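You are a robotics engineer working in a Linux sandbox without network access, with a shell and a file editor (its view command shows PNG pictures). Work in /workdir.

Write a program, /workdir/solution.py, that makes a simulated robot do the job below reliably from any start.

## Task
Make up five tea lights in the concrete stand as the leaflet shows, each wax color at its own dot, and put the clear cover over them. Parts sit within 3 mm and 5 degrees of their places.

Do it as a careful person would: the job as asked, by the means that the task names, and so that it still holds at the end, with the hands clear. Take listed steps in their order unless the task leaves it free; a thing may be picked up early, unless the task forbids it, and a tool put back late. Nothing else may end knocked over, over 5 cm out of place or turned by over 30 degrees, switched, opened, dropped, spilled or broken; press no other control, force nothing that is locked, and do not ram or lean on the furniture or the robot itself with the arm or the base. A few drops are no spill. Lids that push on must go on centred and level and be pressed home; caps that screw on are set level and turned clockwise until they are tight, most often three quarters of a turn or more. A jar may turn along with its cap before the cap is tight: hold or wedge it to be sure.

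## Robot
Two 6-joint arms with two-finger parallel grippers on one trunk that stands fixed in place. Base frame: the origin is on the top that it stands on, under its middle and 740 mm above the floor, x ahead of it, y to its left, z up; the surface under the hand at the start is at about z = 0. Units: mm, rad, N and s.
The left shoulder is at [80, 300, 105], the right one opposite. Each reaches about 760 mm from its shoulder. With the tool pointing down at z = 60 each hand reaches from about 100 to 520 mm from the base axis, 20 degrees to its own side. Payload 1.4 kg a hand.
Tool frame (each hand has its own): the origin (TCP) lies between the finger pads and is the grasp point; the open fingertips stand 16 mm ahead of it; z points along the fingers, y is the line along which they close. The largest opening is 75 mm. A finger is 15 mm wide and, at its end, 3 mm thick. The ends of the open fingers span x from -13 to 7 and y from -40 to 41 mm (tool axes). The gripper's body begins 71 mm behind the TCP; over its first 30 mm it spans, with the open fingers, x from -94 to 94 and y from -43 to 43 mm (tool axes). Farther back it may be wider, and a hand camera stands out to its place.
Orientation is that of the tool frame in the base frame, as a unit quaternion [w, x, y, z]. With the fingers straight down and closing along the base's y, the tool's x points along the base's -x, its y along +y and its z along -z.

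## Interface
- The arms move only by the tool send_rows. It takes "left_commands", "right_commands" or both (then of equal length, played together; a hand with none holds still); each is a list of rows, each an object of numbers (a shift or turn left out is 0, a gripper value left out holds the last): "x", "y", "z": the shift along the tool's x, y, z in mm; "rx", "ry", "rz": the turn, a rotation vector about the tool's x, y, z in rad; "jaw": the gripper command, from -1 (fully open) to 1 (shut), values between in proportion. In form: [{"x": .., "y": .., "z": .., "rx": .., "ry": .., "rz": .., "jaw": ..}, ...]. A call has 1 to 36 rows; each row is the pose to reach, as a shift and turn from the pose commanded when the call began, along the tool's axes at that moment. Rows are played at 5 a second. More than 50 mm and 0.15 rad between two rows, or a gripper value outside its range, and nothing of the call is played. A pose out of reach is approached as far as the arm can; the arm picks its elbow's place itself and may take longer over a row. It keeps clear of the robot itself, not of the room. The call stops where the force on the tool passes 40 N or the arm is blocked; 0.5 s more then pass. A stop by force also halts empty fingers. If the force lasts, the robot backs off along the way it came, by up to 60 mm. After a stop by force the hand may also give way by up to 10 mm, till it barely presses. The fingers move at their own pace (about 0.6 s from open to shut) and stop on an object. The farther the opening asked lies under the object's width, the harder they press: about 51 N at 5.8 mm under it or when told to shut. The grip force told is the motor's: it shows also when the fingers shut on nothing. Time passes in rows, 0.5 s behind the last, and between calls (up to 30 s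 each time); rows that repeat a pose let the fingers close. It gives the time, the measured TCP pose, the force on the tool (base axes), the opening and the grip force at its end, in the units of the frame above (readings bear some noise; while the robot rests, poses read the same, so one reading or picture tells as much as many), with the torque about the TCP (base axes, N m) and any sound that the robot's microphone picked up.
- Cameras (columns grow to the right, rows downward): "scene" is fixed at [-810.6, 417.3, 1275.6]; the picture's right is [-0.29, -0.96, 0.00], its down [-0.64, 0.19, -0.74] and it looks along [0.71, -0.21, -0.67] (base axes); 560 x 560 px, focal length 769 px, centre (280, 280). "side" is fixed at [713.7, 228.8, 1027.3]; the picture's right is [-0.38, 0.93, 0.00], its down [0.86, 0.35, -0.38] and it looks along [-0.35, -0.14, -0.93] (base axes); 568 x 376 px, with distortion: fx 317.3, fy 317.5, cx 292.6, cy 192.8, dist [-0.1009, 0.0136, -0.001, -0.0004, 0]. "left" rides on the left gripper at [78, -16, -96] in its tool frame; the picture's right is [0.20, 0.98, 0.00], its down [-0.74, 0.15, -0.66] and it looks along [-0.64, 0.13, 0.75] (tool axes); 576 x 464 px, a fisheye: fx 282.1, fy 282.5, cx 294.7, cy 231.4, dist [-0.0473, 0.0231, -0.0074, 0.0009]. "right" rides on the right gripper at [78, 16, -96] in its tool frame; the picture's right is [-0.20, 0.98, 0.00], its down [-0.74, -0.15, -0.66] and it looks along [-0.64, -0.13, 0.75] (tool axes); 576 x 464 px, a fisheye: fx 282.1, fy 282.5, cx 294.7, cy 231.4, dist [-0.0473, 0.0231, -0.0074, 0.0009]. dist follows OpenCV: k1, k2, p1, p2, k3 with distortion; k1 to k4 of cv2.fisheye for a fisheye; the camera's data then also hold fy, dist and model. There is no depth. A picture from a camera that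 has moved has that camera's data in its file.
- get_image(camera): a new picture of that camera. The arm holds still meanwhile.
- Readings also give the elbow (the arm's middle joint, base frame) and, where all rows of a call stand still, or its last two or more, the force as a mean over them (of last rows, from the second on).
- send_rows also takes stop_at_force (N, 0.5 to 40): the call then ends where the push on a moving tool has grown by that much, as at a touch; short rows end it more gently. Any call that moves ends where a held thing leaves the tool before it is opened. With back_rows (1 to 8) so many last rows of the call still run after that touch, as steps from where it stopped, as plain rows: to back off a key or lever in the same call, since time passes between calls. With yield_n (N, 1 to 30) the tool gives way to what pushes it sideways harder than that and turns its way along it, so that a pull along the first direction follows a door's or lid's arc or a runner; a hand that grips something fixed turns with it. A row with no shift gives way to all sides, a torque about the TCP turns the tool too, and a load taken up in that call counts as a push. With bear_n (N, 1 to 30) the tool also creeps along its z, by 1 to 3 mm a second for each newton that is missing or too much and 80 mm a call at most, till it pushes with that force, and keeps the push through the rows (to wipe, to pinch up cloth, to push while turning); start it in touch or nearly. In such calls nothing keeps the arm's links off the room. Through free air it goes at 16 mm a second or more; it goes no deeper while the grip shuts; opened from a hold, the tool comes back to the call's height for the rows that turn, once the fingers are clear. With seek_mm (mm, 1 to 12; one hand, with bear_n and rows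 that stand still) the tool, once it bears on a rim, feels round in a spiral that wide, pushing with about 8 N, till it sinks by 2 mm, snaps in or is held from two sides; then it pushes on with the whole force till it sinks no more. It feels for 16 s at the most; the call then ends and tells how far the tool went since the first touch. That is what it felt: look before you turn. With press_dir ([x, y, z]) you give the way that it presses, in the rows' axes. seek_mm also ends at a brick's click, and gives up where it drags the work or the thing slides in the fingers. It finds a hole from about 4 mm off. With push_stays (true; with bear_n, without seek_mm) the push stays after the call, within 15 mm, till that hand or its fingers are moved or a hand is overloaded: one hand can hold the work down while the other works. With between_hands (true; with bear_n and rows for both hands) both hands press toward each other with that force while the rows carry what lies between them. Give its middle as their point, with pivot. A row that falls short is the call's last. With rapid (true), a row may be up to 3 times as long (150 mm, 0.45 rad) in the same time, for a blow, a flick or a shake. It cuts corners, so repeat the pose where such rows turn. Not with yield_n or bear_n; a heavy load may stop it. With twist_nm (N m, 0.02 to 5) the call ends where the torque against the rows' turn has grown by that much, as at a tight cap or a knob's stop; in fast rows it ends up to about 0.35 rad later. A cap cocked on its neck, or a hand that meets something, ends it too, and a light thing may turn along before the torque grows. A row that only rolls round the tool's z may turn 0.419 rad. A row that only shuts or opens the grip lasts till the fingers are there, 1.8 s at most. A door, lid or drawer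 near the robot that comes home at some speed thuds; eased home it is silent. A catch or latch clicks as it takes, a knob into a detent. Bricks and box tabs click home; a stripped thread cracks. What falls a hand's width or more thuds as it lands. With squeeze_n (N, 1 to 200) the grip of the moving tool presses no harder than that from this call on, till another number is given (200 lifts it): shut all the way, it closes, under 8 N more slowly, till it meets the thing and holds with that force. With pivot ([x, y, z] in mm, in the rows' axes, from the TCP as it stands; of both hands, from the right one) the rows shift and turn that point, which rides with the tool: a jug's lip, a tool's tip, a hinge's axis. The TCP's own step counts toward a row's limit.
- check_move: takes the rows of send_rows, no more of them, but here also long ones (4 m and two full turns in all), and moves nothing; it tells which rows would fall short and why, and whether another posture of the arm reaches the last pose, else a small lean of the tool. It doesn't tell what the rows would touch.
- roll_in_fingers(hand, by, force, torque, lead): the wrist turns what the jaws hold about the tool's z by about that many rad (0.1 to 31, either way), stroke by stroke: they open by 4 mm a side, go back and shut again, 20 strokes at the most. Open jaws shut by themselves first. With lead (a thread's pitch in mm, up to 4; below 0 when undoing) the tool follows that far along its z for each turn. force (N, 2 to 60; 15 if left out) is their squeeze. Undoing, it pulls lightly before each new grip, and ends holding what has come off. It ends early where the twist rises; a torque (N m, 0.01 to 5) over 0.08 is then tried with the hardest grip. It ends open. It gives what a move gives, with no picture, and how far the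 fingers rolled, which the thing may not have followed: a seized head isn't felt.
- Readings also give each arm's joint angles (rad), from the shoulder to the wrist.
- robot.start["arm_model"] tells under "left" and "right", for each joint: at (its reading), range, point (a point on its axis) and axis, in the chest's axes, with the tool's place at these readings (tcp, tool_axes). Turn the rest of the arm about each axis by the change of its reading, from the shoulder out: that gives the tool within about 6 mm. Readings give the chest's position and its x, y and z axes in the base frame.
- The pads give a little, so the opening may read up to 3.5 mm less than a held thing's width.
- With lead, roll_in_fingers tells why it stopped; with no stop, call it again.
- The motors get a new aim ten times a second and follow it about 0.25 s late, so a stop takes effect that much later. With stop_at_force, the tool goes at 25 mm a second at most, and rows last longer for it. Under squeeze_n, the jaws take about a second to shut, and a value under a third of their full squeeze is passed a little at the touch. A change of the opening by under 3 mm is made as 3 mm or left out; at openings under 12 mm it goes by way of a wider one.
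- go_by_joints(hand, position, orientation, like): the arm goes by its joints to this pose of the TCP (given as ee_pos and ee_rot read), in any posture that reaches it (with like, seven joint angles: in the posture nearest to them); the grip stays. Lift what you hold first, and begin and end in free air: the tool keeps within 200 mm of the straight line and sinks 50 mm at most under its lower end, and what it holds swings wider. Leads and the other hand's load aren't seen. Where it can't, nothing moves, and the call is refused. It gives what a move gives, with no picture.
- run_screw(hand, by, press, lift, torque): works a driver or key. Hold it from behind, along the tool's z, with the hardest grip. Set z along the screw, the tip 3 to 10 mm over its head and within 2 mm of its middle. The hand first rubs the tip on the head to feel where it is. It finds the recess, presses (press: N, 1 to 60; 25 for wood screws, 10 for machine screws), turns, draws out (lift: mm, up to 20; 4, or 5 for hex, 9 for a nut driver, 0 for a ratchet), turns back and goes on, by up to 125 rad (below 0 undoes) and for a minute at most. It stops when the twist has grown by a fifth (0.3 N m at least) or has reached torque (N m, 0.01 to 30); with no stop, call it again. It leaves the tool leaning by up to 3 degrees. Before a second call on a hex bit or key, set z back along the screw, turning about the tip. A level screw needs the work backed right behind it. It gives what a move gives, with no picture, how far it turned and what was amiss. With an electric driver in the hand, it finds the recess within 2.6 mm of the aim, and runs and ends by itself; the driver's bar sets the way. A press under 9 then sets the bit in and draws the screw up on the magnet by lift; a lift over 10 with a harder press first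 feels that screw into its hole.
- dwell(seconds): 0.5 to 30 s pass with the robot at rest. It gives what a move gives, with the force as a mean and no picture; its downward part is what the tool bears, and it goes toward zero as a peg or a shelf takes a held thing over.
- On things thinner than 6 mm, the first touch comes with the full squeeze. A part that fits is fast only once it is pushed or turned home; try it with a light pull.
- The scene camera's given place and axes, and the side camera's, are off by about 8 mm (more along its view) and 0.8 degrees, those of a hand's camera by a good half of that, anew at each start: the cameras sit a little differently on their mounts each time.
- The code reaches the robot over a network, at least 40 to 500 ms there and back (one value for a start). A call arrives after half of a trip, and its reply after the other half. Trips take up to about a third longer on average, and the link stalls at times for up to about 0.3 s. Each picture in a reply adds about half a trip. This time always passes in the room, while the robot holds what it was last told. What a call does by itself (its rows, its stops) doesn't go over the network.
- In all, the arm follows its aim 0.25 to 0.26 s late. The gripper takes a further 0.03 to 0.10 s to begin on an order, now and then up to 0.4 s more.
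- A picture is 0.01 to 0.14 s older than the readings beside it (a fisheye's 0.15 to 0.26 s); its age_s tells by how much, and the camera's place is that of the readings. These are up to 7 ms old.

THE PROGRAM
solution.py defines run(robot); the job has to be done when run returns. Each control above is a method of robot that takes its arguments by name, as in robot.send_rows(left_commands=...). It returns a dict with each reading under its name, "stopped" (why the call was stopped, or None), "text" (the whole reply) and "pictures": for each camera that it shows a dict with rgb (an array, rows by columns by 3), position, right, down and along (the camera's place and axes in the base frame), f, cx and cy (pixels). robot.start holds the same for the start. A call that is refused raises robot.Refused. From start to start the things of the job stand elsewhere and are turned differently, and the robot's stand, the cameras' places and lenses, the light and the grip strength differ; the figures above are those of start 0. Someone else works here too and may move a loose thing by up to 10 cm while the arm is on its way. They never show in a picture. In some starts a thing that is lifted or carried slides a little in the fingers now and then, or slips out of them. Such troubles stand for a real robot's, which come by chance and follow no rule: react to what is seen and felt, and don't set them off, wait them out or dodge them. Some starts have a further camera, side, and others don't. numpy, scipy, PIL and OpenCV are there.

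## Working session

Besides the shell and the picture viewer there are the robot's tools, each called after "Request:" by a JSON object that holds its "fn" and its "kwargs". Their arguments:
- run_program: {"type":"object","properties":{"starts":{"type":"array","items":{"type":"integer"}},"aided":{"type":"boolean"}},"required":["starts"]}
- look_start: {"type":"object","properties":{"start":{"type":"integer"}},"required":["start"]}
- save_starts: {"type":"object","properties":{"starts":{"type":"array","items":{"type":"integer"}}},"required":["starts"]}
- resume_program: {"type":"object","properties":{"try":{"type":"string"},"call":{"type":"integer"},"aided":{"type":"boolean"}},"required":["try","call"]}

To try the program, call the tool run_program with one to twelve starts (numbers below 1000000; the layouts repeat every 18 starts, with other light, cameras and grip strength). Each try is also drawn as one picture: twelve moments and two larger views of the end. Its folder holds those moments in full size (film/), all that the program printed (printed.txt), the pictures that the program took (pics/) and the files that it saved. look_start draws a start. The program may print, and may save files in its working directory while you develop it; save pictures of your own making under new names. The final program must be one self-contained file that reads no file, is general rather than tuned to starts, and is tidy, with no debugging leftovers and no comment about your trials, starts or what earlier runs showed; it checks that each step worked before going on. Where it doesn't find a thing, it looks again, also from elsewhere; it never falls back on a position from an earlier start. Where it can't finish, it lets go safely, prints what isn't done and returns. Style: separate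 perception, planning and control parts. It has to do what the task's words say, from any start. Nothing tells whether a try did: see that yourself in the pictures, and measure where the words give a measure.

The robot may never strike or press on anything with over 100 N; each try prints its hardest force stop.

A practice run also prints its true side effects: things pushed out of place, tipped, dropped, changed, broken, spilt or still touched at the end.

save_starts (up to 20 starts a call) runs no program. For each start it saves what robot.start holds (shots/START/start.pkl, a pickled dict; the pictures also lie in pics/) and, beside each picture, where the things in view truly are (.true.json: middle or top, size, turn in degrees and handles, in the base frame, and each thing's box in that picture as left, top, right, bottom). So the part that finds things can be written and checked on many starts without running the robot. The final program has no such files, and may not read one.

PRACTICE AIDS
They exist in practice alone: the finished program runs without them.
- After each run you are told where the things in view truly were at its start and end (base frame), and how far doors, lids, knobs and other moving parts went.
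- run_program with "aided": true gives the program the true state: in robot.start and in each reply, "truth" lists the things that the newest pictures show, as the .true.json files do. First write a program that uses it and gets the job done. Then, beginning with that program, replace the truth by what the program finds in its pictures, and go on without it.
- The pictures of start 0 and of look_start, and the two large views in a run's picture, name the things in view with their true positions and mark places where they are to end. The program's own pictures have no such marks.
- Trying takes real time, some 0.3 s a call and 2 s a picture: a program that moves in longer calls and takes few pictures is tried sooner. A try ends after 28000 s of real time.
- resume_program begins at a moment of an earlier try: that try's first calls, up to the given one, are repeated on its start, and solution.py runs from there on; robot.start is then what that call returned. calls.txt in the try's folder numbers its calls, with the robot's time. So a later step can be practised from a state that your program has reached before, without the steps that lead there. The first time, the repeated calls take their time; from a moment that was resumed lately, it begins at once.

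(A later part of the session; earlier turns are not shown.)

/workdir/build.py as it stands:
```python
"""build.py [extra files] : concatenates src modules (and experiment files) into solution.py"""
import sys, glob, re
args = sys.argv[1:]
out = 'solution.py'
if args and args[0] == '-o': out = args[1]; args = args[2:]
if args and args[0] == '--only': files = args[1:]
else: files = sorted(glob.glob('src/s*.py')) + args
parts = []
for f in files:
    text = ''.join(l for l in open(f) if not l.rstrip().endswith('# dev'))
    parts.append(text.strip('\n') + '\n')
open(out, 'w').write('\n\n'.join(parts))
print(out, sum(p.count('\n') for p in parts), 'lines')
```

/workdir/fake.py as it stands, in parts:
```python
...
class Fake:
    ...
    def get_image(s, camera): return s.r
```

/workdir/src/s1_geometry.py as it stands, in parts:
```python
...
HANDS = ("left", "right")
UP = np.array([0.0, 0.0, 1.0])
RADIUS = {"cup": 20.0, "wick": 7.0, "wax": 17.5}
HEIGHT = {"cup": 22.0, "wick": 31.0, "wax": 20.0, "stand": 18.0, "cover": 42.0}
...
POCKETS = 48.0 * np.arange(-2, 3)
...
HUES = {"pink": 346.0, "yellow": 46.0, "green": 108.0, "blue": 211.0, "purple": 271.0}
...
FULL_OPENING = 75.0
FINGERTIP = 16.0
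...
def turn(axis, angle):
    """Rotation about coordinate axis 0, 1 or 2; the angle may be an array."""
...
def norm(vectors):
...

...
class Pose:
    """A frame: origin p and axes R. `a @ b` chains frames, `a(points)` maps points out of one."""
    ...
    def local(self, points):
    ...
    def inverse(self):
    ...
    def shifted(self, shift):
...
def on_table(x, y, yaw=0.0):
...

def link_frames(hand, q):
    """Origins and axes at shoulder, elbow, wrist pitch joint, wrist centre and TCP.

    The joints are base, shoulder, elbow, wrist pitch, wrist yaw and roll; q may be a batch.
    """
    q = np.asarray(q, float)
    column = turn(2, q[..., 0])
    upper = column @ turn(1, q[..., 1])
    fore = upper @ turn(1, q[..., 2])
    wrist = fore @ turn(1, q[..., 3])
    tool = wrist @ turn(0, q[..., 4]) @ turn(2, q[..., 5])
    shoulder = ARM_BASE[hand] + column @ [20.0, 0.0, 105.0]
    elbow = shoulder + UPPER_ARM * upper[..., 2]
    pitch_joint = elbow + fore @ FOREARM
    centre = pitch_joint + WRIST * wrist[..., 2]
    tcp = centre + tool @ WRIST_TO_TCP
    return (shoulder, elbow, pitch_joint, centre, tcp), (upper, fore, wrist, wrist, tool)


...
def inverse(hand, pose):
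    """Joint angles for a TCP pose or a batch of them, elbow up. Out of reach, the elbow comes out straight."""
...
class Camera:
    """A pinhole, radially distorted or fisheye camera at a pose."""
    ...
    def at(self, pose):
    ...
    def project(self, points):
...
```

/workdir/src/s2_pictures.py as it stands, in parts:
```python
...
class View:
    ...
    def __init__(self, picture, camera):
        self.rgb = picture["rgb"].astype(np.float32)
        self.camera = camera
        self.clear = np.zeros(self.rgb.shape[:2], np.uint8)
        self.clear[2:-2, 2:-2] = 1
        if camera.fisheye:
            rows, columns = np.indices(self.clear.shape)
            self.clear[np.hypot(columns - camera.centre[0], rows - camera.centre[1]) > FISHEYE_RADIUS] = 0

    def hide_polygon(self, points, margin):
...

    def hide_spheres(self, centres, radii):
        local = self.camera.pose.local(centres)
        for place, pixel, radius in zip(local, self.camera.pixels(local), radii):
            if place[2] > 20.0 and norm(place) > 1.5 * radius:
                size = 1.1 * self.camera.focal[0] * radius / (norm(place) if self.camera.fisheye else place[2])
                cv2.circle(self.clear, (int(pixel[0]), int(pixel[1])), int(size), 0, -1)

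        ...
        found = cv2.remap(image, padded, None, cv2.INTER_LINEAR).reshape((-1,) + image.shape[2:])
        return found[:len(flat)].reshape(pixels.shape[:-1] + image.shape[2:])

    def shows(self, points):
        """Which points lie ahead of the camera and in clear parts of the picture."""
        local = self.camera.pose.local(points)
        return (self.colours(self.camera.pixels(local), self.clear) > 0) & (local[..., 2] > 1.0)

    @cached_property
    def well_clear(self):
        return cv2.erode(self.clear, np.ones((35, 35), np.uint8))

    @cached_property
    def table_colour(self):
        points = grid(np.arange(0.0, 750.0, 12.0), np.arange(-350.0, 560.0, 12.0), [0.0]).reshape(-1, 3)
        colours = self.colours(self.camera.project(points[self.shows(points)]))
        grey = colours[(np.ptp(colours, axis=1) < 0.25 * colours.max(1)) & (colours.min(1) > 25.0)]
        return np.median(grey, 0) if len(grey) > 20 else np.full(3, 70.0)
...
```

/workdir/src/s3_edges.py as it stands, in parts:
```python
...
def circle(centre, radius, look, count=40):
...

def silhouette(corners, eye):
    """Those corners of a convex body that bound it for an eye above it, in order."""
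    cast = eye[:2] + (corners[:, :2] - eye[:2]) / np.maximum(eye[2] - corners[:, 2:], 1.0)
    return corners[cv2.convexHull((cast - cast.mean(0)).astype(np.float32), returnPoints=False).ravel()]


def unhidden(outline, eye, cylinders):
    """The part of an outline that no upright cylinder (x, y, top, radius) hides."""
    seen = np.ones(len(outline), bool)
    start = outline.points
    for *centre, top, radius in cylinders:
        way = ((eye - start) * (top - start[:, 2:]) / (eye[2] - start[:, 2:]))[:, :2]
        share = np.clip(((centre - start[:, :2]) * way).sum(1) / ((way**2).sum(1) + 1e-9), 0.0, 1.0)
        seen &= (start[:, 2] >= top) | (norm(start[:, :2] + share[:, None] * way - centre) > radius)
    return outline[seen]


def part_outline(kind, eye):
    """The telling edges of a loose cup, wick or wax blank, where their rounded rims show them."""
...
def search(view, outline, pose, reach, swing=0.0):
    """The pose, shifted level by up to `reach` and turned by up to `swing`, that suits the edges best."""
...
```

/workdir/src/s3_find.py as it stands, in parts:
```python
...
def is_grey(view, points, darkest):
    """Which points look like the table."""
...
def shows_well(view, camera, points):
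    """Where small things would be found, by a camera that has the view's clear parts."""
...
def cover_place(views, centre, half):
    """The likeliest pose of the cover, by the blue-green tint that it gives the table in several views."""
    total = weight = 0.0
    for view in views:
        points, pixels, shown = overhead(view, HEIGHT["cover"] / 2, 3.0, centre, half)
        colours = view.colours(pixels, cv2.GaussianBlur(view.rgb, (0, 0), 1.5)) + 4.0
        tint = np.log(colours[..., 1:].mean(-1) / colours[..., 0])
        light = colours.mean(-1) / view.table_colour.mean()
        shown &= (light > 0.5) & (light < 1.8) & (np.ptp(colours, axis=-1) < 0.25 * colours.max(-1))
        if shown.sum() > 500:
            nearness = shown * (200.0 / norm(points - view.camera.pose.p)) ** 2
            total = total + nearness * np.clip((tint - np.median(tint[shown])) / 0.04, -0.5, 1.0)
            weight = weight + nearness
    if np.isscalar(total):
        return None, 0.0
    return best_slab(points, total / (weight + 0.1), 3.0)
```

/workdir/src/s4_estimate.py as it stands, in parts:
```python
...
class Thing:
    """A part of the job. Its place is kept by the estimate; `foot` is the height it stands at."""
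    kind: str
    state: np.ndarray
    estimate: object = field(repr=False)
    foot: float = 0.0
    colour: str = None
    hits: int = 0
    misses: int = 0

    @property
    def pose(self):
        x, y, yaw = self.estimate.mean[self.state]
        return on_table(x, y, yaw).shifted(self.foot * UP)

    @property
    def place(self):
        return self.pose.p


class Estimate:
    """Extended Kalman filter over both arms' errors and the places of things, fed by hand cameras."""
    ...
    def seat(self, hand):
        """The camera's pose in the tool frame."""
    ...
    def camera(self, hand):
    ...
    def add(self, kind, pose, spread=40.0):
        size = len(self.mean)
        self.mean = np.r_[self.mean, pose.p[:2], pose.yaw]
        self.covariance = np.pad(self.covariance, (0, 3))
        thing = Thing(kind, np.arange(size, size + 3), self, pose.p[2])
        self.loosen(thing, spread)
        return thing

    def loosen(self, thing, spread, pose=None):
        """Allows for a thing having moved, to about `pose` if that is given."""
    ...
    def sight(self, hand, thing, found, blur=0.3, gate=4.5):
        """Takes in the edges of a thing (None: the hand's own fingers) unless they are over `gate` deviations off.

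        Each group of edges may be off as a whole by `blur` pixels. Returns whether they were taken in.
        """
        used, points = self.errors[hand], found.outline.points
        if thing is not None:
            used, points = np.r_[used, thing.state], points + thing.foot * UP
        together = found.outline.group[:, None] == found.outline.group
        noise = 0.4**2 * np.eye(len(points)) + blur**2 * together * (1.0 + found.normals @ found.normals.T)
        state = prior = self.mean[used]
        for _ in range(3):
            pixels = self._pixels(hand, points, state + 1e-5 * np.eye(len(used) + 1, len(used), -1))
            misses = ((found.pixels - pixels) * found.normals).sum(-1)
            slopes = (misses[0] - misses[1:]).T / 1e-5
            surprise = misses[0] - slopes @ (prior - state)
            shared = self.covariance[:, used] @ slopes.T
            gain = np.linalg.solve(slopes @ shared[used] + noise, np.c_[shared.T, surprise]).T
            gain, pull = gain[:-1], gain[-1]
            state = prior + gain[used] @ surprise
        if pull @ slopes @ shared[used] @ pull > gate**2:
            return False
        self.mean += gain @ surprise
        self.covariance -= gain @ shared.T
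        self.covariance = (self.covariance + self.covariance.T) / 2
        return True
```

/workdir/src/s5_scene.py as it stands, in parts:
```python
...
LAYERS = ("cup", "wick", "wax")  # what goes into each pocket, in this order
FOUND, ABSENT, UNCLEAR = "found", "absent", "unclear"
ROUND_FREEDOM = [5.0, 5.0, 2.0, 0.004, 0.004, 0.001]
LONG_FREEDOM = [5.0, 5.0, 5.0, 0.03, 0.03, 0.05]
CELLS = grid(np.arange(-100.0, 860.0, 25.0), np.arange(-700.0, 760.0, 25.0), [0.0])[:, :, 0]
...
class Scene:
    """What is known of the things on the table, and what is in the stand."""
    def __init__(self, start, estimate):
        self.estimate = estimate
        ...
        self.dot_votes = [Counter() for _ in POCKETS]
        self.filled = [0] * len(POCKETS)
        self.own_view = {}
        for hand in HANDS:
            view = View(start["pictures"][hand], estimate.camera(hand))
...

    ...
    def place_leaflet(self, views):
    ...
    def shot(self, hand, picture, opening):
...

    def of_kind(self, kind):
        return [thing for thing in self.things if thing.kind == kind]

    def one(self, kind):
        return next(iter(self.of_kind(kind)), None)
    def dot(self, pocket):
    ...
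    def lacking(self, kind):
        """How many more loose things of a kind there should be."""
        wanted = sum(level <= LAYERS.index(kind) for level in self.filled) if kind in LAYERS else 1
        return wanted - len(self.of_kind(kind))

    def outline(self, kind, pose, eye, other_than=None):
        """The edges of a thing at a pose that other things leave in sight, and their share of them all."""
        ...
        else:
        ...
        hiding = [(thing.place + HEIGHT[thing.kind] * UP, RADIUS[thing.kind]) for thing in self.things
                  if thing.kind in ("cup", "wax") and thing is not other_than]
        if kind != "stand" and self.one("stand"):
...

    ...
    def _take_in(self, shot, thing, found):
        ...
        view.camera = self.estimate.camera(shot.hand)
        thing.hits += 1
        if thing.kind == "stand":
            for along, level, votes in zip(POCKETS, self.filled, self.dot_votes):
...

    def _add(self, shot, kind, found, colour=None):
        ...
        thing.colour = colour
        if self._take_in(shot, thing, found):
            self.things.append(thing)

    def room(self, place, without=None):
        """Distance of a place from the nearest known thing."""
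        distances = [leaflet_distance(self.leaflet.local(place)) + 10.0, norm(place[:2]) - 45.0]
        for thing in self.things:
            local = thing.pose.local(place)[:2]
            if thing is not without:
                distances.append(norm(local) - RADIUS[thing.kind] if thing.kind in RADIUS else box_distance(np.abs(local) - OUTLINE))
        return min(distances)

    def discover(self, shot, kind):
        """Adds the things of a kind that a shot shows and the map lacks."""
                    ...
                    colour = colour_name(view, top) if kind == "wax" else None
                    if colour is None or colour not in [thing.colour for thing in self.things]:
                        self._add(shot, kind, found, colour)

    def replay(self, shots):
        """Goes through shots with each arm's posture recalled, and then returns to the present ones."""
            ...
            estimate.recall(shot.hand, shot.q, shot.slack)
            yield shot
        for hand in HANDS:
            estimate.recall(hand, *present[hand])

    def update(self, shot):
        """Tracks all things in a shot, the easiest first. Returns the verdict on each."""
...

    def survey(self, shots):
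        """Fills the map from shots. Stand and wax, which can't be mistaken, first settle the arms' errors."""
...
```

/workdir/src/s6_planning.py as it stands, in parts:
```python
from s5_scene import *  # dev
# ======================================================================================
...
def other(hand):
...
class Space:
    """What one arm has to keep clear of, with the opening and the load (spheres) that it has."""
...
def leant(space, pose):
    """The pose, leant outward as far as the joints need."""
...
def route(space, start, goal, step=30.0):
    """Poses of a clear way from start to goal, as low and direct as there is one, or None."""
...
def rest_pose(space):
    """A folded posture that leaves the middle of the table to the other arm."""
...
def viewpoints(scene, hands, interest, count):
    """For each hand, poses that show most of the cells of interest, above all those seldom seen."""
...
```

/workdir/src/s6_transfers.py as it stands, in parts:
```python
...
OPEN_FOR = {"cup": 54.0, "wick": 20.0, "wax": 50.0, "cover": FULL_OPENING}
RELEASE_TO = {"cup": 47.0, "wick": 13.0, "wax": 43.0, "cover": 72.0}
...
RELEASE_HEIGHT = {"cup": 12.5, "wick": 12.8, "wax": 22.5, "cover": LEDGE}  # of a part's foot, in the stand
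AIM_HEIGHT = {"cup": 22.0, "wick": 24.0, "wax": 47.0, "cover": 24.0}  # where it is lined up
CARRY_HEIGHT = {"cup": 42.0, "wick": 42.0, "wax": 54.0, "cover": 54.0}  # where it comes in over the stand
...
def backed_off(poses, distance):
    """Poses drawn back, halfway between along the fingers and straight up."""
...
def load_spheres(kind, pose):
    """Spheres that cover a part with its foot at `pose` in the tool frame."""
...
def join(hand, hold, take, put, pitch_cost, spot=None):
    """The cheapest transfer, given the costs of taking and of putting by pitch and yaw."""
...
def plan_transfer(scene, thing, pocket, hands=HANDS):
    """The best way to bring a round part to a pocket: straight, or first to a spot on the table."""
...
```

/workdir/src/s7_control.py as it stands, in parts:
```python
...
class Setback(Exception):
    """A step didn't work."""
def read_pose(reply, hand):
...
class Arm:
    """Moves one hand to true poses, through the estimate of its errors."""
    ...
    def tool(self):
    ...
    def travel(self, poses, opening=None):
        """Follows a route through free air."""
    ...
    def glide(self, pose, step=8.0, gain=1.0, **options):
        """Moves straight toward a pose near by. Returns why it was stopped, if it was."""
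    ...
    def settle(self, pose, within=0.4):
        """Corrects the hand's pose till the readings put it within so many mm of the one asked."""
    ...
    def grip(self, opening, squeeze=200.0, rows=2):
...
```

```bash
cd /workdir; python3 - <<'E'
import re
def sub(f,a,b,n=1):
    t=open(f).read(); assert t.count(a)>=1,(f,a); open(f,'w').write(t.replace(a,b) if n==0 else t.replace(a,b,n))
f='src/s2_pictures.py'
sub(f,'''        self.rgb = picture["rgb"].astype(np.float32)
        self.camera = camera
        self.clear = np.zeros(self.rgb.shape[:2], np.uint8)''','''        self.raw = picture["rgb"]
        self.camera = camera
        self.clear = np.zeros(self.raw.shape[:2], np.uint8)''')
sub(f,'''    def hide_spheres(''','''    def hide_hull(self, points, margin):
        self.hide_polygon(points[cv2.convexHull(self.camera.project(points).astype(np.float32), returnPoints=False).ravel()], margin)

    def hide_spheres(''')
sub(f,'''    @cached_property
    def well_clear''','''    def shed(self):
        """Frees the memory of the derived images."""
        for name in ("rgb", "balanced", "layers", "slopes"):
            self.__dict__.pop(name, None)

    @cached_property
    def rgb(self):
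        return self.raw.astype(np.float32)

    @cached_property
    def well_clear''')
f='src/s3_find.py'
sub(f,'cv2.GaussianBlur(view.rgb, (0, 0), 1.5)','cv2.GaussianBlur(view.raw.astype(np.float32), (0, 0), 1.5)')
f='src/s3_edges.py'
t=open(f).read(); i=t.index('def silhouette'); j=t.index('def unhidden'); open(f,'w').write(t[:i]+t[j:])
f='src/s4_estimate.py'
sub(f,'''    """A part of the job. Its place is kept by the estimate; `foot` is the height it stands at."""''','''    """A part of the job. Its place is kept by the estimate; `misses` counts the latest looks that lacked it."""''')
f='src/s5_scene.py'
sub(f,'''    def of_kind(self, kind):
        return [thing for thing in self.things if thing.kind == kind]
''','''    def of_kind(self, kind):
        """The things of a kind, save those that are missed at their places."""
        return [thing for thing in self.things if thing.kind == kind and thing.misses < GONE]
''')
sub(f,'''ROUND_FREEDOM =''','''GONE = 2  # so many looks in a row must lack a thing
ROUND_FREEDOM =''')
sub(f,'''        thing.hits += 1
''','''        thing.hits, thing.misses = thing.hits + 1, 0
''')
sub(f,'''            yield shot
''','''            yield shot
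            shot.view.shed()
''')
open('src/s5_scene.py.tmp','w').write('')
E
rm src/s5_scene.py.tmp; grep -n "one(\"stand\")\|\.foot" src/*.py
```

```text
src/s4_estimate.py:30:        return on_table(x, y, yaw).shifted(self.foot * UP)
src/s4_estimate.py:135:        pixels = self._pixels(hand, [[0.0, 0.0, thing.foot]], self.mean[used] + 1e-5 * np.eye(len(used) + 1, len(used), -1))
src/s4_estimate.py:146:            used, points = np.r_[used, thing.state], points + thing.foot * UP
src/s5_scene.py:64:            if level and pocket != without and self.one("stand"):
src/s5_scene.py:71:        return self.one("stand").pose([POCKETS[pocket], 0.0, 0.0])
src/s5_scene.py:118:        if kind != "stand" and self.one("stand"):
src/s5_scene.py:119:            hiding += [(self.one("stand").pose([along, 0.0, 32.0 if any(self.filled) else 18.0]), 27.0)
```

```bash
cd /workdir; python3 - <<'E'
def sub(f,a,b,n=1):
    t=open(f).read(); assert t.count(a)>=1,(f,a); open(f,'w').write(t.replace(a,b) if n==0 else t.replace(a,b,n))
f='src/s4_estimate.py'
sub(f,'''    foot: float = 0.0
''','')
sub(f,'''        x, y, yaw = self.estimate.mean[self.state]
        return on_table(x, y, yaw).shifted(self.foot * UP)''','''        return on_table(*self.estimate.mean[self.state])''')
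sub(f,'[[0.0, 0.0, thing.foot]]','np.zeros((1, 3))')
sub(f,'''        used, points = self.errors[hand], found.outline.points
        if thing is not None:
            used, points = np.r_[used, thing.state], points + thing.foot * UP
''','''        used, points = self.errors[hand], found.outline.points
        if thing is not None:
            used = np.r_[used, thing.state]
''')
sub(f,'self, pose.p[2])','self)')
f='src/s5_scene.py'
sub(f,'''        self.filled = [0] * len(POCKETS)
''','''        self.filled = [0] * len(POCKETS)
        self.carried = None
''')
sub(f,'''        return wanted - len(self.of_kind(kind))''','''        return wanted - len(self.of_kind(kind)) - (self.carried is not None and self.carried.kind == kind)''')
sub(f,'''        if self._take_in(shot, thing, found):
            self.things.append(thing)
''','''        if self._take_in(shot, thing, found):
            self.enter(thing)

    def enter(self, thing):
        """Puts a thing on the map, in place of one like it that has been missed."""
        missed = [old for old in self.things if (old.kind, old.colour) == (thing.kind, thing.colour) and old.misses >= GONE]
        if missed:
            self.things.remove(min(missed, key=lambda old: norm(old.place - thing.place)))
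        self.things.append(thing)
''')
sub(f,'''            if thing is not without:
                distances''','''            if thing is not without and thing.misses < GONE:
                distances''')
sub(f,'''                    if colour is None or colour not in [thing.colour for thing in self.things]:''','''                    if colour is None or colour in self.lacking_colours():''')
sub(f,'''    def outline(self''','''    def lacking_colours(self):
        known = [thing.colour for thing in (*self.of_kind("wax"), self.carried) if thing is not None]
        return set(HUES) - set(known) - {self.dot(pocket) for pocket, level in enumerate(self.filled) if level == len(LAYERS)}

    def outline(self''')
sub(f,'''                  if thing.kind in ("cup", "wax") and thing is not other_than]''','''                  if thing.kind in ("cup", "wax") and thing is not other_than and thing.misses < GONE]''')
t=open(f).read(); i=t.index('    def survey(')
open(f,'w').write(t[:i]+'''    def observe(self, shot):
        """Tracks what is on the map and adds what it lacks. Returns the verdict on each thing."""
        verdicts = self.update(shot)
        for kind in ("stand", *LAYERS):
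            if self.lacking(kind) > 0:
                self.discover(shot, kind)
        return verdicts

    def survey(self, shots):
        """Fills the map from shots. Stand and wax, which can't be mistaken, first settle the arms' errors."""
        for kinds in (("stand",), ("wax",), ("cup", "wick")):
            kinds = [kind for kind in kinds if self.lacking(kind) > 0]
            for shot in self.replay(shots if kinds else []):
                self.update(shot)
                for kind in kinds:
                    if kind != "stand" or self.lacking(kind):
                        self.discover(shot, kind)
        if self.lacking("cover"):
            pose, score = cover_place([shot.view for shot in shots], np.array([380.0, 80.0, 0.0]), 520.0)
            if score > 0.3:
                self.enter(self.estimate.add("cover", pose, 6.0))
        tally = Counter()
        for shot in self.replay(shots):
            for thing, verdict in self.update(shot).items():
                tally[thing] += (verdict == FOUND) - (verdict == ABSENT)
            shown = shows_well(shot.view, shot.view.camera, CELLS)
            self.looks += shown
            self.grey_looks += shown & is_grey(shot.view, CELLS, 0.55)
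        self.things = [thing for thing in self.things if tally[thing] >= 0]
        for kind in LAYERS:
            for thing in sorted(self.of_kind(kind), key=lambda thing: thing.hits)[:max(-self.lacking(kind), 0)]:
                self.things.remove(thing)
''')
f='src/s1_geometry.py'
sub(f,'''def link_frames(''','''def facing(tool):
    """The `yaw` of tool_axes that a tool pose has."""
    return np.arctan2(-tool.R[0, 1], tool.R[1, 1])


def link_frames(''')
E
cat > src/s5_sight.py <<'E'
from s5_scene import *  # dev
# ======================================================================================
# Perception, part 6: parts in the fingers and in the stand
# ======================================================================================

HELD_FREEDOM = [2.0, 2.0, 2.0, 0.06, 0.06, 0.001]


@dataclass
class Load:
    """A part in the fingers. Its foot's pose is kept in the frame of the hand's camera."""
    kind: str
    colour: str
    seen: Pose

    def fit(self, view):
        pose = view.camera.pose @ self.seen
        outline = part_outline(self.kind, pose.local(view.camera.pose.p))
        return fit(view, outline, search(view, outline, pose, 3.0), HELD_FREEDOM)

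    def hide(self, view):
        """Masks the part in a view of its hand's camera."""
        if self.kind in RADIUS:
            foot = circle(0.0 * UP, RADIUS[self.kind] + 1.0, BRIGHT, 24).points
            top = foot * (0.2 if self.kind == "wick" else 1.0) + HEIGHT[self.kind] * UP
            view.hide_hull((view.camera.pose @ self.seen)(np.vstack([foot, top])), 3)
E
cat > src/s8_hand.py <<'E'
from s7_control import *  # dev
# ======================================================================================
# Control, part 2: one hand's skills, each checked by its camera
# ======================================================================================

TRAVEL_HEIGHT = 50.0  # nothing on the table stands this tall
GRIP = {"cup": (38.0, 3.0), "wick": (0.0, 8.0), "wax": (0.0, 8.0), "cover": (54.0, 12.0)}  # opening asked and squeeze
HELD_OPENING = {"cup": (37.0, 42.0), "wick": (0.6, 3.5), "wax": (33.0, 37.5), "cover": (54.5, 60.0)}


class Hand:
    """Takes an arm to places, and picks and puts parts with it."""

    def __init__(self, robot, name, scene):
        self.robot, self.name, self.scene = robot, name, scene
        self.arm = Arm(robot, name, scene.estimate)
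        self.load = None
        self.parked = False

    @property
    def held(self):
        """The pose of the load's foot in the tool frame."""
        return self.scene.estimate.seat(self.name) @ self.load.seen

    def space(self, opening=None, without=None):
        load = load_spheres(self.load.kind, self.held) if self.load else None
        return Space(self.scene, self.name, self.arm.opening if opening is None else opening, load, without)

    def go(self, pose, opening=None):
        way = route(self.space(opening), self.arm.tool, pose)
        if way is None:
            raise Setback(f"the {self.name} arm has no clear way")
        self.parked = False
        self.arm.travel(way, opening)

    def park(self):
        if not self.parked:
            self.go(rest_pose(self.space()))
            self.parked = True

    def rise(self, height):
        """Goes straight up."""
        space, start = self.space(), self.arm.tool
        self.arm.travel([leant(space, start.shifted(rise * UP)) for rise in np.linspace(0.0, height, int(height / 13.0) + 2)[1:]])

    def shoot(self):
        picture = self.robot.get_image(camera=self.name)["pictures"][self.name]
        return self.scene.shot(self.name, picture, self.arm.opening)

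    def look(self):
        """Takes a picture into the map. Returns the verdict on each thing."""
        shot = self.shoot()
        if self.load:
            self.load.hide(shot.view)
        return self.scene.observe(shot)

    def sight(self, thing):
        """Looks for a thing at its place on the map."""
        if self.look().get(thing) != FOUND and self.look().get(thing) != FOUND:
            thing.misses = max(thing.misses, GONE if thing.kind in RADIUS else 0)
            raise Setback(f"the {thing.kind} isn't seen where it was")

    def line_up(self, thing, goal, within):
        """Corrects the hand till its camera shows it at goal(), a pose that goes by the thing."""
        self.arm.glide(goal())
        for _ in range(3):
            self.arm.settle(goal(), 0.7 * within)
            self.sight(thing)
            if norm(self.arm.tool.p - goal().p) < within:
                return
        self.arm.settle(goal(), 0.7 * within)

    def pick(self, thing, hold):
        """Takes a round part from the table and lifts it."""
        kind = thing.kind
        tips = hold([0.0, 0.0, FINGERTIP])[2]

        def above(distance):
            return leant(self.space(), backed_off(hold.shifted(thing.place), distance))

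        self.go(above(TRAVEL_HEIGHT - tips), OPEN_FOR[kind])
        self.sight(thing)
        self.line_up(thing, lambda: above(HEIGHT[kind] + 5.0 - tips), 2.0)
        self.line_up(thing, lambda: hold.shifted(thing.place), 0.9)
        least, most = HELD_OPENING[kind]
        if not least < self.arm.grip(*GRIP[kind], rows=6) < most:
            raise Setback(f"the fingers didn't close on the {kind}")
        self.scene.estimate.loosen(thing, 2.0)
        self.sight(thing)
        pose = on_table(*thing.place[:2], facing(self.arm.tool))
        self.scene.things.remove(thing)
        self.scene.carried = self.load = Load(kind, thing.colour, self.scene.estimate.camera(self.name).pose.inverse() @ pose)
        self.rise(TRAVEL_HEIGHT)
        self.look()

    def carrying_to(self, place, yaw):
        """The tool pose that has the load upright with its foot at a place."""
        return Pose(place, turn(2, yaw)) @ self.held.inverse()

    def release(self, opening):
        self.arm.grip(opening)
        self.scene.carried = self.load = None

    def put_down(self, spot, yaw):
        """Stands the load on the table."""
        load = self.load
        self.go(leant(self.space(), self.carrying_to(spot + TRAVEL_HEIGHT * UP, yaw)))
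        self.look()
        self.arm.glide(self.carrying_to(spot + 8.0 * UP, yaw))
        self.arm.settle(self.carrying_to(spot + 0.5 * UP, yaw), 0.7)
        self.release(OPEN_FOR[load.kind])
        thing = self.scene.estimate.add(load.kind, on_table(*spot[:2]), 3.0)
        thing.colour = load.colour
        self.scene.enter(thing)
        self.withdraw()
        self.sight(thing)

    def withdraw(self):
        """Draws the open fingers back and up, above all things."""
        space, start = self.space(), self.arm.tool
        height = max(TRAVEL_HEIGHT + 3.0 - start([0.0, 0.0, FINGERTIP])[2], 10.0)
        self.arm.travel([leant(space, backed_off(start, distance)) for distance in np.linspace(0.0, height, 4)[1:]])

    def put_in(self, pocket, yaw):
        """Lowers a round load into a pocket of the stand and lets go of it."""
        scene, kind, stand = self.scene, self.load.kind, self.scene.one("stand")

        def over(height):
            return self.carrying_to(scene.pocket(pocket) + height * UP, yaw)

        self.go(leant(self.space(), over(CARRY_HEIGHT[kind])))
        self.sight(stand)
        self.line_up(stand, lambda: over(AIM_HEIGHT[kind]), 0.6)
        if kind == "wick":
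            self.line_up(stand, lambda: over(RELEASE_HEIGHT[kind]), 0.6)
        else:
            self.arm.glide(over(RELEASE_HEIGHT[kind]), 4.0)
            self.arm.settle(over(RELEASE_HEIGHT[kind]), 0.6)
            self.look()
        self.release(RELEASE_TO[kind])
        scene.filled[pocket] += 1
        scene.estimate.loosen(stand, 0.3)
        self.withdraw()
        self.look()
E
cat > src/s9_job.py <<'E'
from s8_hand import *  # dev
# ======================================================================================
# The job
# ======================================================================================


class Job:
    def __init__(self, robot):
        start = robot.start
        estimate = Estimate({hand: read_pose(start, hand) for hand in HANDS},
                            {hand: Camera(start["pictures"][hand]) for hand in HANDS})
        self.scene = Scene(start, estimate)
        self.hands = {hand: Hand(robot, hand, self.scene) for hand in HANDS}

    def hand(self, name):
        """A hand to work with, with the other one out of its way."""
        self.hands[other(name)].park()
        return self.hands[name]

    def survey(self, interest, count):
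        """Looks over the cells of interest with both hands' cameras."""
        shots = []
        for name, poses in viewpoints(self.scene, HANDS, interest * self.scene.table, count).items():
            for pose in poses:
                try:
                    self.hand(name).go(pose, FULL_OPENING)
                    shots.append(self.hands[name].shoot())
                except Setback:
                    continue
        self.scene.place_leaflet([shot.view for shot in shots[::2]]) if False else None
        self.scene.survey(shots)

    def find_all(self):
        scene = self.scene
        for count in (22, 12, 12):
            if all(scene.lacking(kind) <= 0 for kind in HEIGHT):
                return
            self.survey(0.4**scene.looks, count)

    def bring(self, thing, pocket):
        transfer = plan_transfer(self.scene, thing, pocket)
        if transfer is None:
            raise Setback(f"a {thing.kind} is out of reach")
        hand = self.hand(transfer.hand)
        hand.pick(thing, transfer.hold)
        if transfer.spot is None:
            hand.put_in(pocket, transfer.yaw)
        else:
            hand.put_down(transfer.spot, transfer.yaw)

    def fill(self, layer):
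        scene, kind = self.scene, LAYERS[layer]
        tried = Counter()
        for _ in range(14):
            pockets = [pocket for pocket, level in enumerate(scene.filled) if level == layer]
            choices = [(thing, pocket) for thing in scene.of_kind(kind) for pocket in pockets
                       if thing.colour in (None, scene.dot(pocket)) and tried[thing] < 2]
            if not choices:
                return
            thing, pocket = min(choices, key=lambda choice: (tried[choice[0]], choice[1], norm(choice[0].place - scene.one("stand").place)))
            try:
                self.bring(thing, pocket)
            except Setback as setback:
                print(setback)
                tried[thing] += 1
                for hand in self.hands.values():
                    if hand.load or hand.arm.tool.p[2] < 60:
                        hand.release(OPEN_FOR[kind])
                        hand.withdraw()

    def run(self):
        self.find_all()
        for layer in range(len(LAYERS)):
            self.fill(layer)
        for hand in self.hands.values():
            hand.park()
        print(self.scene.filled)


def run(robot):
    Job(robot).run()
E
sed -i 's/^from s5_scene import \*  # dev/from s5_sight import *  # dev/' src/s6_planning.py
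cat > exp/dev.py <<'E'
import pickle, time, sys, traceback, os
class Recorder:
    """dev only: records replies (without pixels), the call stack and the program's beliefs"""
    def __init__(s, robot): s._r = robot; s.start = robot.start; s.Refused = robot.Refused; s.log = []; s.job = None
    def __getattr__(s, name):
        f = getattr(s._r, name)
        def call(**k):
            stack = []; fr = sys._getframe(1)
            while fr and fr.f_code.co_name != 'run': stack.append(fr.f_code.co_name); fr = fr.f_back
            if s.log and s.job: s.log[-1]['after'] = belief(s.job)
            t = time.time(); r = f(**k)
            slim = {n: v for n, v in r.items() if n not in ('pictures', 'text')}
            slim['pictures'] = {c: {n: v for n, v in p.items() if n != 'rgb'} for c, p in r.get('pictures', {}).items()}
            s.log.append(dict(name=name, args=k, reply=slim, tag='/'.join(stack[::-1]), t=t, dt=time.time() - t, cpu=time.process_time(), text=r.get('text', '') if r.get('stopped') else '')); return r
        return call
    def save(s): pickle.dump((s.start, s.log), open('rec.pkl', 'wb'))
def belief(job):
    sc = job.scene; e = sc.estimate; P = lambda T: (T.p, T.R)
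    return dict(tool={h: P(e.tool(h)) for h in HANDS}, cam={h: P(e.camera(h).pose) for h in HANDS}, filled=list(sc.filled), leaflet=P(sc.leaflet),
                things=[(t.kind, t.colour, e.mean[t.state].copy(), t.hits, t.misses) for t in sc.things],
                load=sc.carried and (sc.carried.kind, P(sc.carried.seen)), opening={h: job.hands[h].arm.opening for h in HANDS})
_run, _init = run, Job.__init__
def run(robot):
    robot = Recorder(robot)
    def init(job, r): _init(job, r); robot.job = job
    Job.__init__ = init
    t = time.time()
    try: _run(robot)
    except Exception: traceback.print_exc(limit=-4, file=sys.stdout)
    finally:
        if robot.log and robot.job: robot.log[-1]['after'] = belief(robot.job)
        robot.save(); import resource
        print(f'[{len(robot.log)} calls {time.time() - t:.0f}s cpu {time.process_time():.0f}s {resource.getrusage(0).ru_maxrss >> 10}MB {os.uname().nodename[:6]}]')
E
sed -i '/place_leaflet(\[shot.view/d' src/s9_job.py
python3 build.py exp/dev.py; hostname; cd tmp; python3 t10.py 2>&1 | cut -c1-330
```

```text
solution.py 1848 lines
0_start0 14s publgryepi st48/0:0.7(0.4) wa12/0:0.7 wa33/0:0.3 wa18/0:0.6 wa9/0:0.4 wa33/0:0.3 cu4/0:1.2 wi14/0:0.4 wi14/0:0.4 wi10/0:0.3 cu7/0:0.5 wi8/0:0.4 cu4/0:0.3 cu4/0:0.7 wi2/0:0.3 co6/0:0.2(0.4) | shift [ 4. -7.] -0.8 MISSED tea light cup [781.0, -65.0, 11.0]
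_start11 13s piyegrblpu st45/0:0.5(0.0) wa24/0:0.5 wa12/0:0.5 wa12/0:0.6 wa9/0:0.3 wa24/0:0.3 cu17/0:0.5 cu16/0:0.4 wi10/0:0.8 wi6/0:0.3 wi8/0:0.4 cu4/0:0.2 wi6/0:0.5 co7/0:2.6(-1.0) | shift [7. 2.] 0.3 MISSED tea light cup [759.0, 96.0, 11.0]; MISSED tea light cup [766.0, -20.0, 11.0]; MISSED tea light wick [693.0, -103.0, 16.0
_start16 17s publgryepi st51/0:0.5(-0.3) wa12/0:0.5 wa27/0:0.5 wa18/0:0.3 wa30/0:0.2 wa21/0:0.3 cu15/0:0.0 cu12/0:0.4 wi8/0:0.1 cu4/0:0.9 cu11/0:0.3 cu12/0:0.6 wi12/0:0.3 wi14/0:0.7 wi16/0:0.6 wi10/0:0.1 | shift [ 9. -2.] -0.1 FALSE cover [444.  80.] 13/0
_start17 10s publgryepi st32/0:0.4(-0.3) wa9/0:0.3 wa15/0:0.4 wa16/0:0.5 wa12/0:0.3 wa21/0:0.3 cu6/0:0.4 wi8/0:0.4 wi10/0:0.3 cu6/0:1.0 wi8/0:0.9 cu10/0:0.6 cu8/0:1.1 cu2/0:0.5 wi2/0:0.4 co7/0:0.6(-0.4) | shift [ 5. -2.] -0.2 MISSED tea light wick [13.0, 153.0, 16.0]
_start22 13s publgryepi st38/0:0.3(0.0) wa24/0:0.5 wa21/0:0.4 wa21/0:0.4 wa18/0:0.7 wa27/0:0.5 cu12/0:0.8 wi12/0:1.0 cu15/0:0.7 wi10/0:0.3 wi8/0:0.8 wi10/0:0.6 cu11/0:0.2 cu8/0:0.0 cu6/0:0.6 wi8/0:0.3 co9/0:0.9(0.0) | shift [ 8. -1.] -0.1 
0_start3 16s publgryepi st35/0:0.3(0.3) wa42/0:0.4 wa24/0:0.3 wa15/0:0.7 wa24/0:0.7 wa30/0:0.7 cu4/0:0.3 cu8/0:0.7 cu16/0:0.4 wi12/0:0.2 wi8/0:0.5 wi16/0:0.5 wi14/0:0.8 wi20/0:0.3 cu6/0:0.8 cu4/0:0.1 co7/0:0.8(0.3) | shift [-4.  1.] 0.1 
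_start31 16s publgryepi st43/0:0.2(-0.0) wa24/0:0.4 wa15/0:0.3 wa37/0:0.4 wa21/0:0.3 wa27/0:0.9 cu14/0:0.5 cu14/0:0.5 wi12/0:0.4 wi10/0:0.5 wi16/0:0.1 cu16/0:0.1 wi10/0:0.2 wi14/0:0.4 cu12/0:0.3 co16/0:0.9(0.3) | shift [ 9. -6.] -0.5 MISSED tea light cup [154.0, 464.0, 11.0]
0_start5 11s piyegrblpu st42/0:0.5(-0.4) wa21/0:0.3 wa15/0:0.6 wa12/0:0.5 wa12/0:0.5 wa15/0:0.3 cu10/0:0.6 cu9/0:0.7 cu16/0:0.3 wi18/0:0.4 cu9/0:0.7 wi4/0:0.4 wi10/0:0.1 wi14/0:0.8 wi6/0:0.3 cu8/0:0.3 co9/0:0.5(-0.2) | shift [ 5. -2.] -0.8 bash: hostname: command not found
```

```bash
cd /workdir
(sleep 100; ps aux --sort=-rss | head -8 | cut -c1-200; free -m) > /tmp/mon.txt 2>&1 &
```

```text
(no output)
```

Request:
{"fn": "run_program", "kwargs": {"starts": [2,3,9,13], "aided": true}}

```text
start 2: the program ran to its end; ended at 448 s after 359 calls; force stops 0; side effects: none; picture: runs/011_start2/film.png
truly, at the start (base frame, mm): concrete tea light stand middle [389.0, 176.0, 9.0], turned -136.0 degrees; tea light cup middle [640.0, 392.0, 11.0], turned -82.0 degrees; tea light cup middle [339.0, 343.0, 11.0], turned 24.0 degrees; tea light cup middle [686.0, 288.0, 11.0], turned -132.0 degrees; tea light cup middle [416.0, 311.0, 11.0], turned -20.0 degrees; tea light cup middle [440.0, 501.0, 11.0], turned -42.0 degrees; tea light wick middle [336.0, 274.0, 16.0], turned 134.0 degrees; tea light wick middle [605.0, 196.0, 16.0], turned 3.0 degrees; tea light wick middle [281.0, 172.0, 16.0], turned 179.0 degrees; tea light wick middle [252.0, 298.0, 16.0], turned 3.0 degrees; tea light wick middle [184.0, 9.0, 16.0], turned -173.0 degrees; pink wax blank middle [217.0, 245.0, 10.0], turned 141.0 degrees; yellow wax blank middle [198.0, 86.0, 10.0], turned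 -162.0 degrees; green wax blank middle [295.0, -76.0, 10.0], turned 136.0 degrees; blue wax blank middle [250.0, -31.0, 10.0], turned 153.0 degrees; purple wax blank middle [168.0, -116.0, 10.0], turned 40.0 degrees
truly, at the end (base frame, mm): concrete tea light stand middle [389.0, 176.0, 9.0], turned -136.0 degrees; tea light cup middle [640.0, 392.0, 11.0], turned -82.0 degrees; tea light cup middle [355.0, 142.0, 21.0], turned 12.0 degrees; tea light cup middle [686.0, 288.0, 11.0], turned -132.0 degrees; tea light cup middle [320.0, 109.0, 21.0], turned -52.0 degrees; tea light cup middle [440.0, 501.0, 11.0], turned -42.0 degrees; tea light wick middle [336.0, 274.0, 16.0], turned 134.0 degrees; tea light wick middle [605.0, 196.0, 16.0], turned 3.0 degrees; tea light wick middle [321.0, 109.0, 28.0], turned 168.0 degrees; tea light wick middle [252.0, 298.0, 16.0], turned 3.0 degrees; tea light wick middle [184.0, 9.0, 16.0], turned -173.0 degrees; pink wax blank middle [217.0, 245.0, 10.0], turned 141.0 degrees; yellow wax blank middle [198.0, 86.0, 10.0], turned -162.0 degrees; green wax blank middle [295.0, -76.0, 10.0], turned 136.0 degrees; blue wax blank middle [250.0, -31.0, 10.0], turned 153.0 degrees; purple wax blank middle [168.0, -116.0, 10.0], turned 40.0 degrees
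the stand isn't seen where it was
the cup isn't seen where it was
the cup isn't seen where it was
the cup isn't seen where it was
the cup isn't seen where it was
the cup isn't seen where it was
the fingers didn't close on the wax
the fingers didn't close on the wax
[2, 0, 0, 0, 0]
[359 calls 390s cpu 40s 194MB vm]

start 3: the program ran to its end; ended at 502 s after 446 calls; force stops 0; side effects: tea cup broken; picture: runs/011_start3/film.png
truly, at the start (base frame, mm): concrete tea light stand middle [303.0, 215.0, 9.0], turned -87.0 degrees; tea light cup middle [176.0, 373.0, 11.0], turned 171.0 degrees; tea light cup middle [249.0, 660.0, 11.0], turned 48.0 degrees; tea light cup middle [432.0, 590.0, 11.0], turned 119.0 degrees; tea light cup middle [200.0, 79.0, 11.0], turned 174.0 degrees; tea light cup middle [322.0, 436.0, 11.0], turned -116.0 degrees; tea light wick middle [145.0, 92.0, 16.0], turned -35.0 degrees; tea light wick middle [403.0, 164.0, 16.0], turned 4.0 degrees; tea light wick middle [367.0, 30.0, 16.0], turned 141.0 degrees; tea light wick middle [214.0, 32.0, 16.0], turned 56.0 degrees; tea light wick middle [178.0, 305.0, 16.0], turned 143.0 degrees; pink wax blank middle [514.0, -8.0, 10.0], turned -80.0 degrees; yellow wax blank middle [462.0, -215.0, 10.0], turned -107.0 degrees; green wax blank middle [271.0, 39.0, 10.0], turned -77.0 degrees; blue wax blank middle [162.0, -23.0, 10.0], turned -72.0 degrees; purple wax blank middle [522.0, 214.0, 10.0], turned -91.0 degrees
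truly, at the end (base frame, mm): concrete tea light stand middle [302.0, 215.0, 9.0], turned -87.0 degrees; tea light cup middle [305.0, 167.0, 21.0], turned 64.0 degrees; tea light cup middle [249.0, 660.0, 11.0], turned 48.0 degrees; tea light cup middle [432.0, 591.0, 11.0], turned 119.0 degrees; tea light cup middle [308.0, 119.0, 21.0], turned -159.0 degrees; tea light cup middle [303.0, 215.0, 21.0], turned 160.0 degrees; tea light wick middle [145.0, 92.0, 16.0], turned -35.0 degrees; tea light wick middle [308.0, 119.0, 28.0], turned -42.0 degrees; tea light wick middle [303.0, 215.0, 28.0], turned 93.0 degrees; tea light wick middle [214.0, 32.0, 16.0], turned 56.0 degrees; pink wax blank middle [514.0, -8.0, 10.0], turned -80.0 degrees; yellow wax blank middle [462.0, -215.0, 10.0], turned -107.0 degrees; green wax blank middle [302.0, 215.0, 23.0], turned -65.0 degrees; blue wax blank middle [304.0, 168.0, 23.0], turned -36.0 degrees; purple wax blank middle [308.0, 119.0, 23.0], turned -6.0 degrees; clear dust cover middle [424.0, 370.0, 21.0], turned 103.0 degrees
the cup isn't seen where it was
the cup isn't seen where it was
[3, 3, 3, 0, 0]
[446 calls 481s cpu 39s 224MB vm]

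start 9: the program ran to its end; ended at 412 s after 274 calls; force stops 0; side effects: none; picture: runs/011_start9/film.png
truly, at the start (base frame, mm): concrete tea light stand middle [425.0, 179.0, 9.0], turned -137.0 degrees; tea light cup middle [305.0, 317.0, 11.0], turned -132.0 degrees; tea light cup middle [667.0, 403.0, 11.0], turned 108.0 degrees; tea light cup middle [383.0, 404.0, 11.0], turned 58.0 degrees; tea light cup middle [403.0, 312.0, 11.0], turned 140.0 degrees; tea light cup middle [578.0, 311.0, 11.0], turned 83.0 degrees; tea light wick middle [533.0, 518.0, 16.0], turned -163.0 degrees; tea light wick middle [260.0, 166.0, 16.0], turned 72.0 degrees; tea light wick middle [209.0, 173.0, 16.0], turned 31.0 degrees; tea light wick middle [232.0, 214.0, 16.0], turned 2.0 degrees; tea light wick middle [327.0, -21.0, 16.0], turned -122.0 degrees; pink wax blank middle [232.0, -18.0, 10.0], turned -88.0 degrees; yellow wax blank middle [80.0, -83.0, 10.0], turned 172.0 degrees; green wax blank middle [275.0, -101.0, 10.0], turned -84.0 degrees; blue wax blank middle [323.0, -226.0, 10.0], turned -175.0 degrees; purple wax blank middle [349.0, 245.0, 10.0], turned 55.0 degrees
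truly, at the end (base frame, mm): concrete tea light stand middle [425.0, 180.0, 9.0], turned -137.0 degrees; tea light cup middle [390.0, 147.0, 21.0], turned -134.0 degrees; tea light cup middle [667.0, 403.0, 11.0], turned 108.0 degrees; tea light cup middle [390.0, 147.0, 42.0], turned 52.0 degrees; tea light cup middle [355.0, 114.0, 21.0], turned 117.0 degrees; tea light cup middle [578.0, 311.0, 11.0], turned 83.0 degrees; tea light wick middle [533.0, 518.0, 16.0], turned -163.0 degrees; tea light wick middle [355.0, 113.0, 28.0], turned 83.0 degrees; tea light wick middle [209.0, 173.0, 16.0], turned 31.0 degrees; tea light wick middle [232.0, 214.0, 16.0], turned 2.0 degrees; tea light wick middle [327.0, -21.0, 16.0], turned -122.0 degrees; pink wax blank middle [232.0, -18.0, 10.0], turned -88.0 degrees; yellow wax blank middle [80.0, -83.0, 10.0], turned 172.0 degrees; green wax blank middle [275.0, -101.0, 10.0], turned -84.0 degrees; blue wax blank middle [323.0, -226.0, 10.0], turned -175.0 degrees; purple wax blank middle [355.0, 113.0, 23.0], turned 47.0 degrees
the stand isn't seen where it was
the cup isn't seen where it was
the stand isn't seen where it was
the cup isn't seen where it was
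the cup isn't seen where it was
the cup isn't seen where it was
[3, 0, 0, 0, 0]
[274 calls 368s cpu 39s 191MB vm]

start 13: the program ran to its end; ended at 1087 s after 831 calls; force stops 0; side effects: none; picture: runs/011_start13/film.png
truly, at the start (base frame, mm): concrete tea light stand middle [344.0, 200.0, 9.0], turned -90.0 degrees; tea light cup middle [228.0, 282.0, 11.0], turned -145.0 degrees; tea light cup middle [275.0, 212.0, 11.0], turned 97.0 degrees; tea light cup middle [410.0, 652.0, 11.0], turned -153.0 degrees; tea light cup middle [154.0, 464.0, 11.0], turned -88.0 degrees; tea light cup middle [340.0, 461.0, 11.0], turned 39.0 degrees; tea light wick middle [414.0, 326.0, 16.0], turned 157.0 degrees; tea light wick middle [398.0, 487.0, 16.0], turned -6.0 degrees; tea light wick middle [271.0, 91.0, 16.0], turned -4.0 degrees; tea light wick middle [187.0, 154.0, 16.0], turned -81.0 degrees; tea light wick middle [452.0, 190.0, 16.0], turned -150.0 degrees; pink wax blank middle [479.0, -152.0, 10.0], turned -48.0 degrees; yellow wax blank middle [221.0, 50.0, 10.0], turned -40.0 degrees; green wax blank middle [291.0, -257.0, 10.0], turned -120.0 degrees; blue wax blank middle [160.0, 288.0, 10.0], turned -64.0 degrees; purple wax blank middle [325.0, -130.0, 10.0], turned 113.0 degrees
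truly, at the end (base frame, mm): concrete tea light stand middle [344.0, 200.0, 9.0], turned -90.0 degrees; tea light cup middle [344.0, 152.0, 21.0], turned 154.0 degrees; tea light cup middle [344.0, 104.0, 21.0], turned 86.0 degrees; tea light cup middle [344.0, 296.0, 21.0], turned -32.0 degrees; tea light cup middle [344.0, 248.0, 21.0], turned 152.0 degrees; tea light cup middle [344.0, 200.0, 21.0], turned -44.0 degrees; tea light wick middle [344.0, 201.0, 28.0], turned 133.0 degrees; tea light wick middle [344.0, 296.0, 28.0], turned -30.0 degrees; tea light wick middle [344.0, 152.0, 28.0], turned 8.0 degrees; tea light wick middle [344.0, 248.0, 28.0], turned -46.0 degrees; tea light wick middle [345.0, 104.0, 28.0], turned 137.0 degrees; pink wax blank middle [345.0, 296.0, 23.0], turned -1.0 degrees; yellow wax blank middle [344.0, 248.0, 23.0], turned -16.0 degrees; green wax blank middle [344.0, 200.0, 23.0], turned -36.0 degrees; blue wax blank middle [343.0, 151.0, 23.0], turned -136.0 degrees; purple wax blank middle [345.0, 104.0, 23.0], turned -115.0 degrees
[3, 3, 3, 3, 3]
[831 calls 1015s cpu 52s 185MB vm]
```

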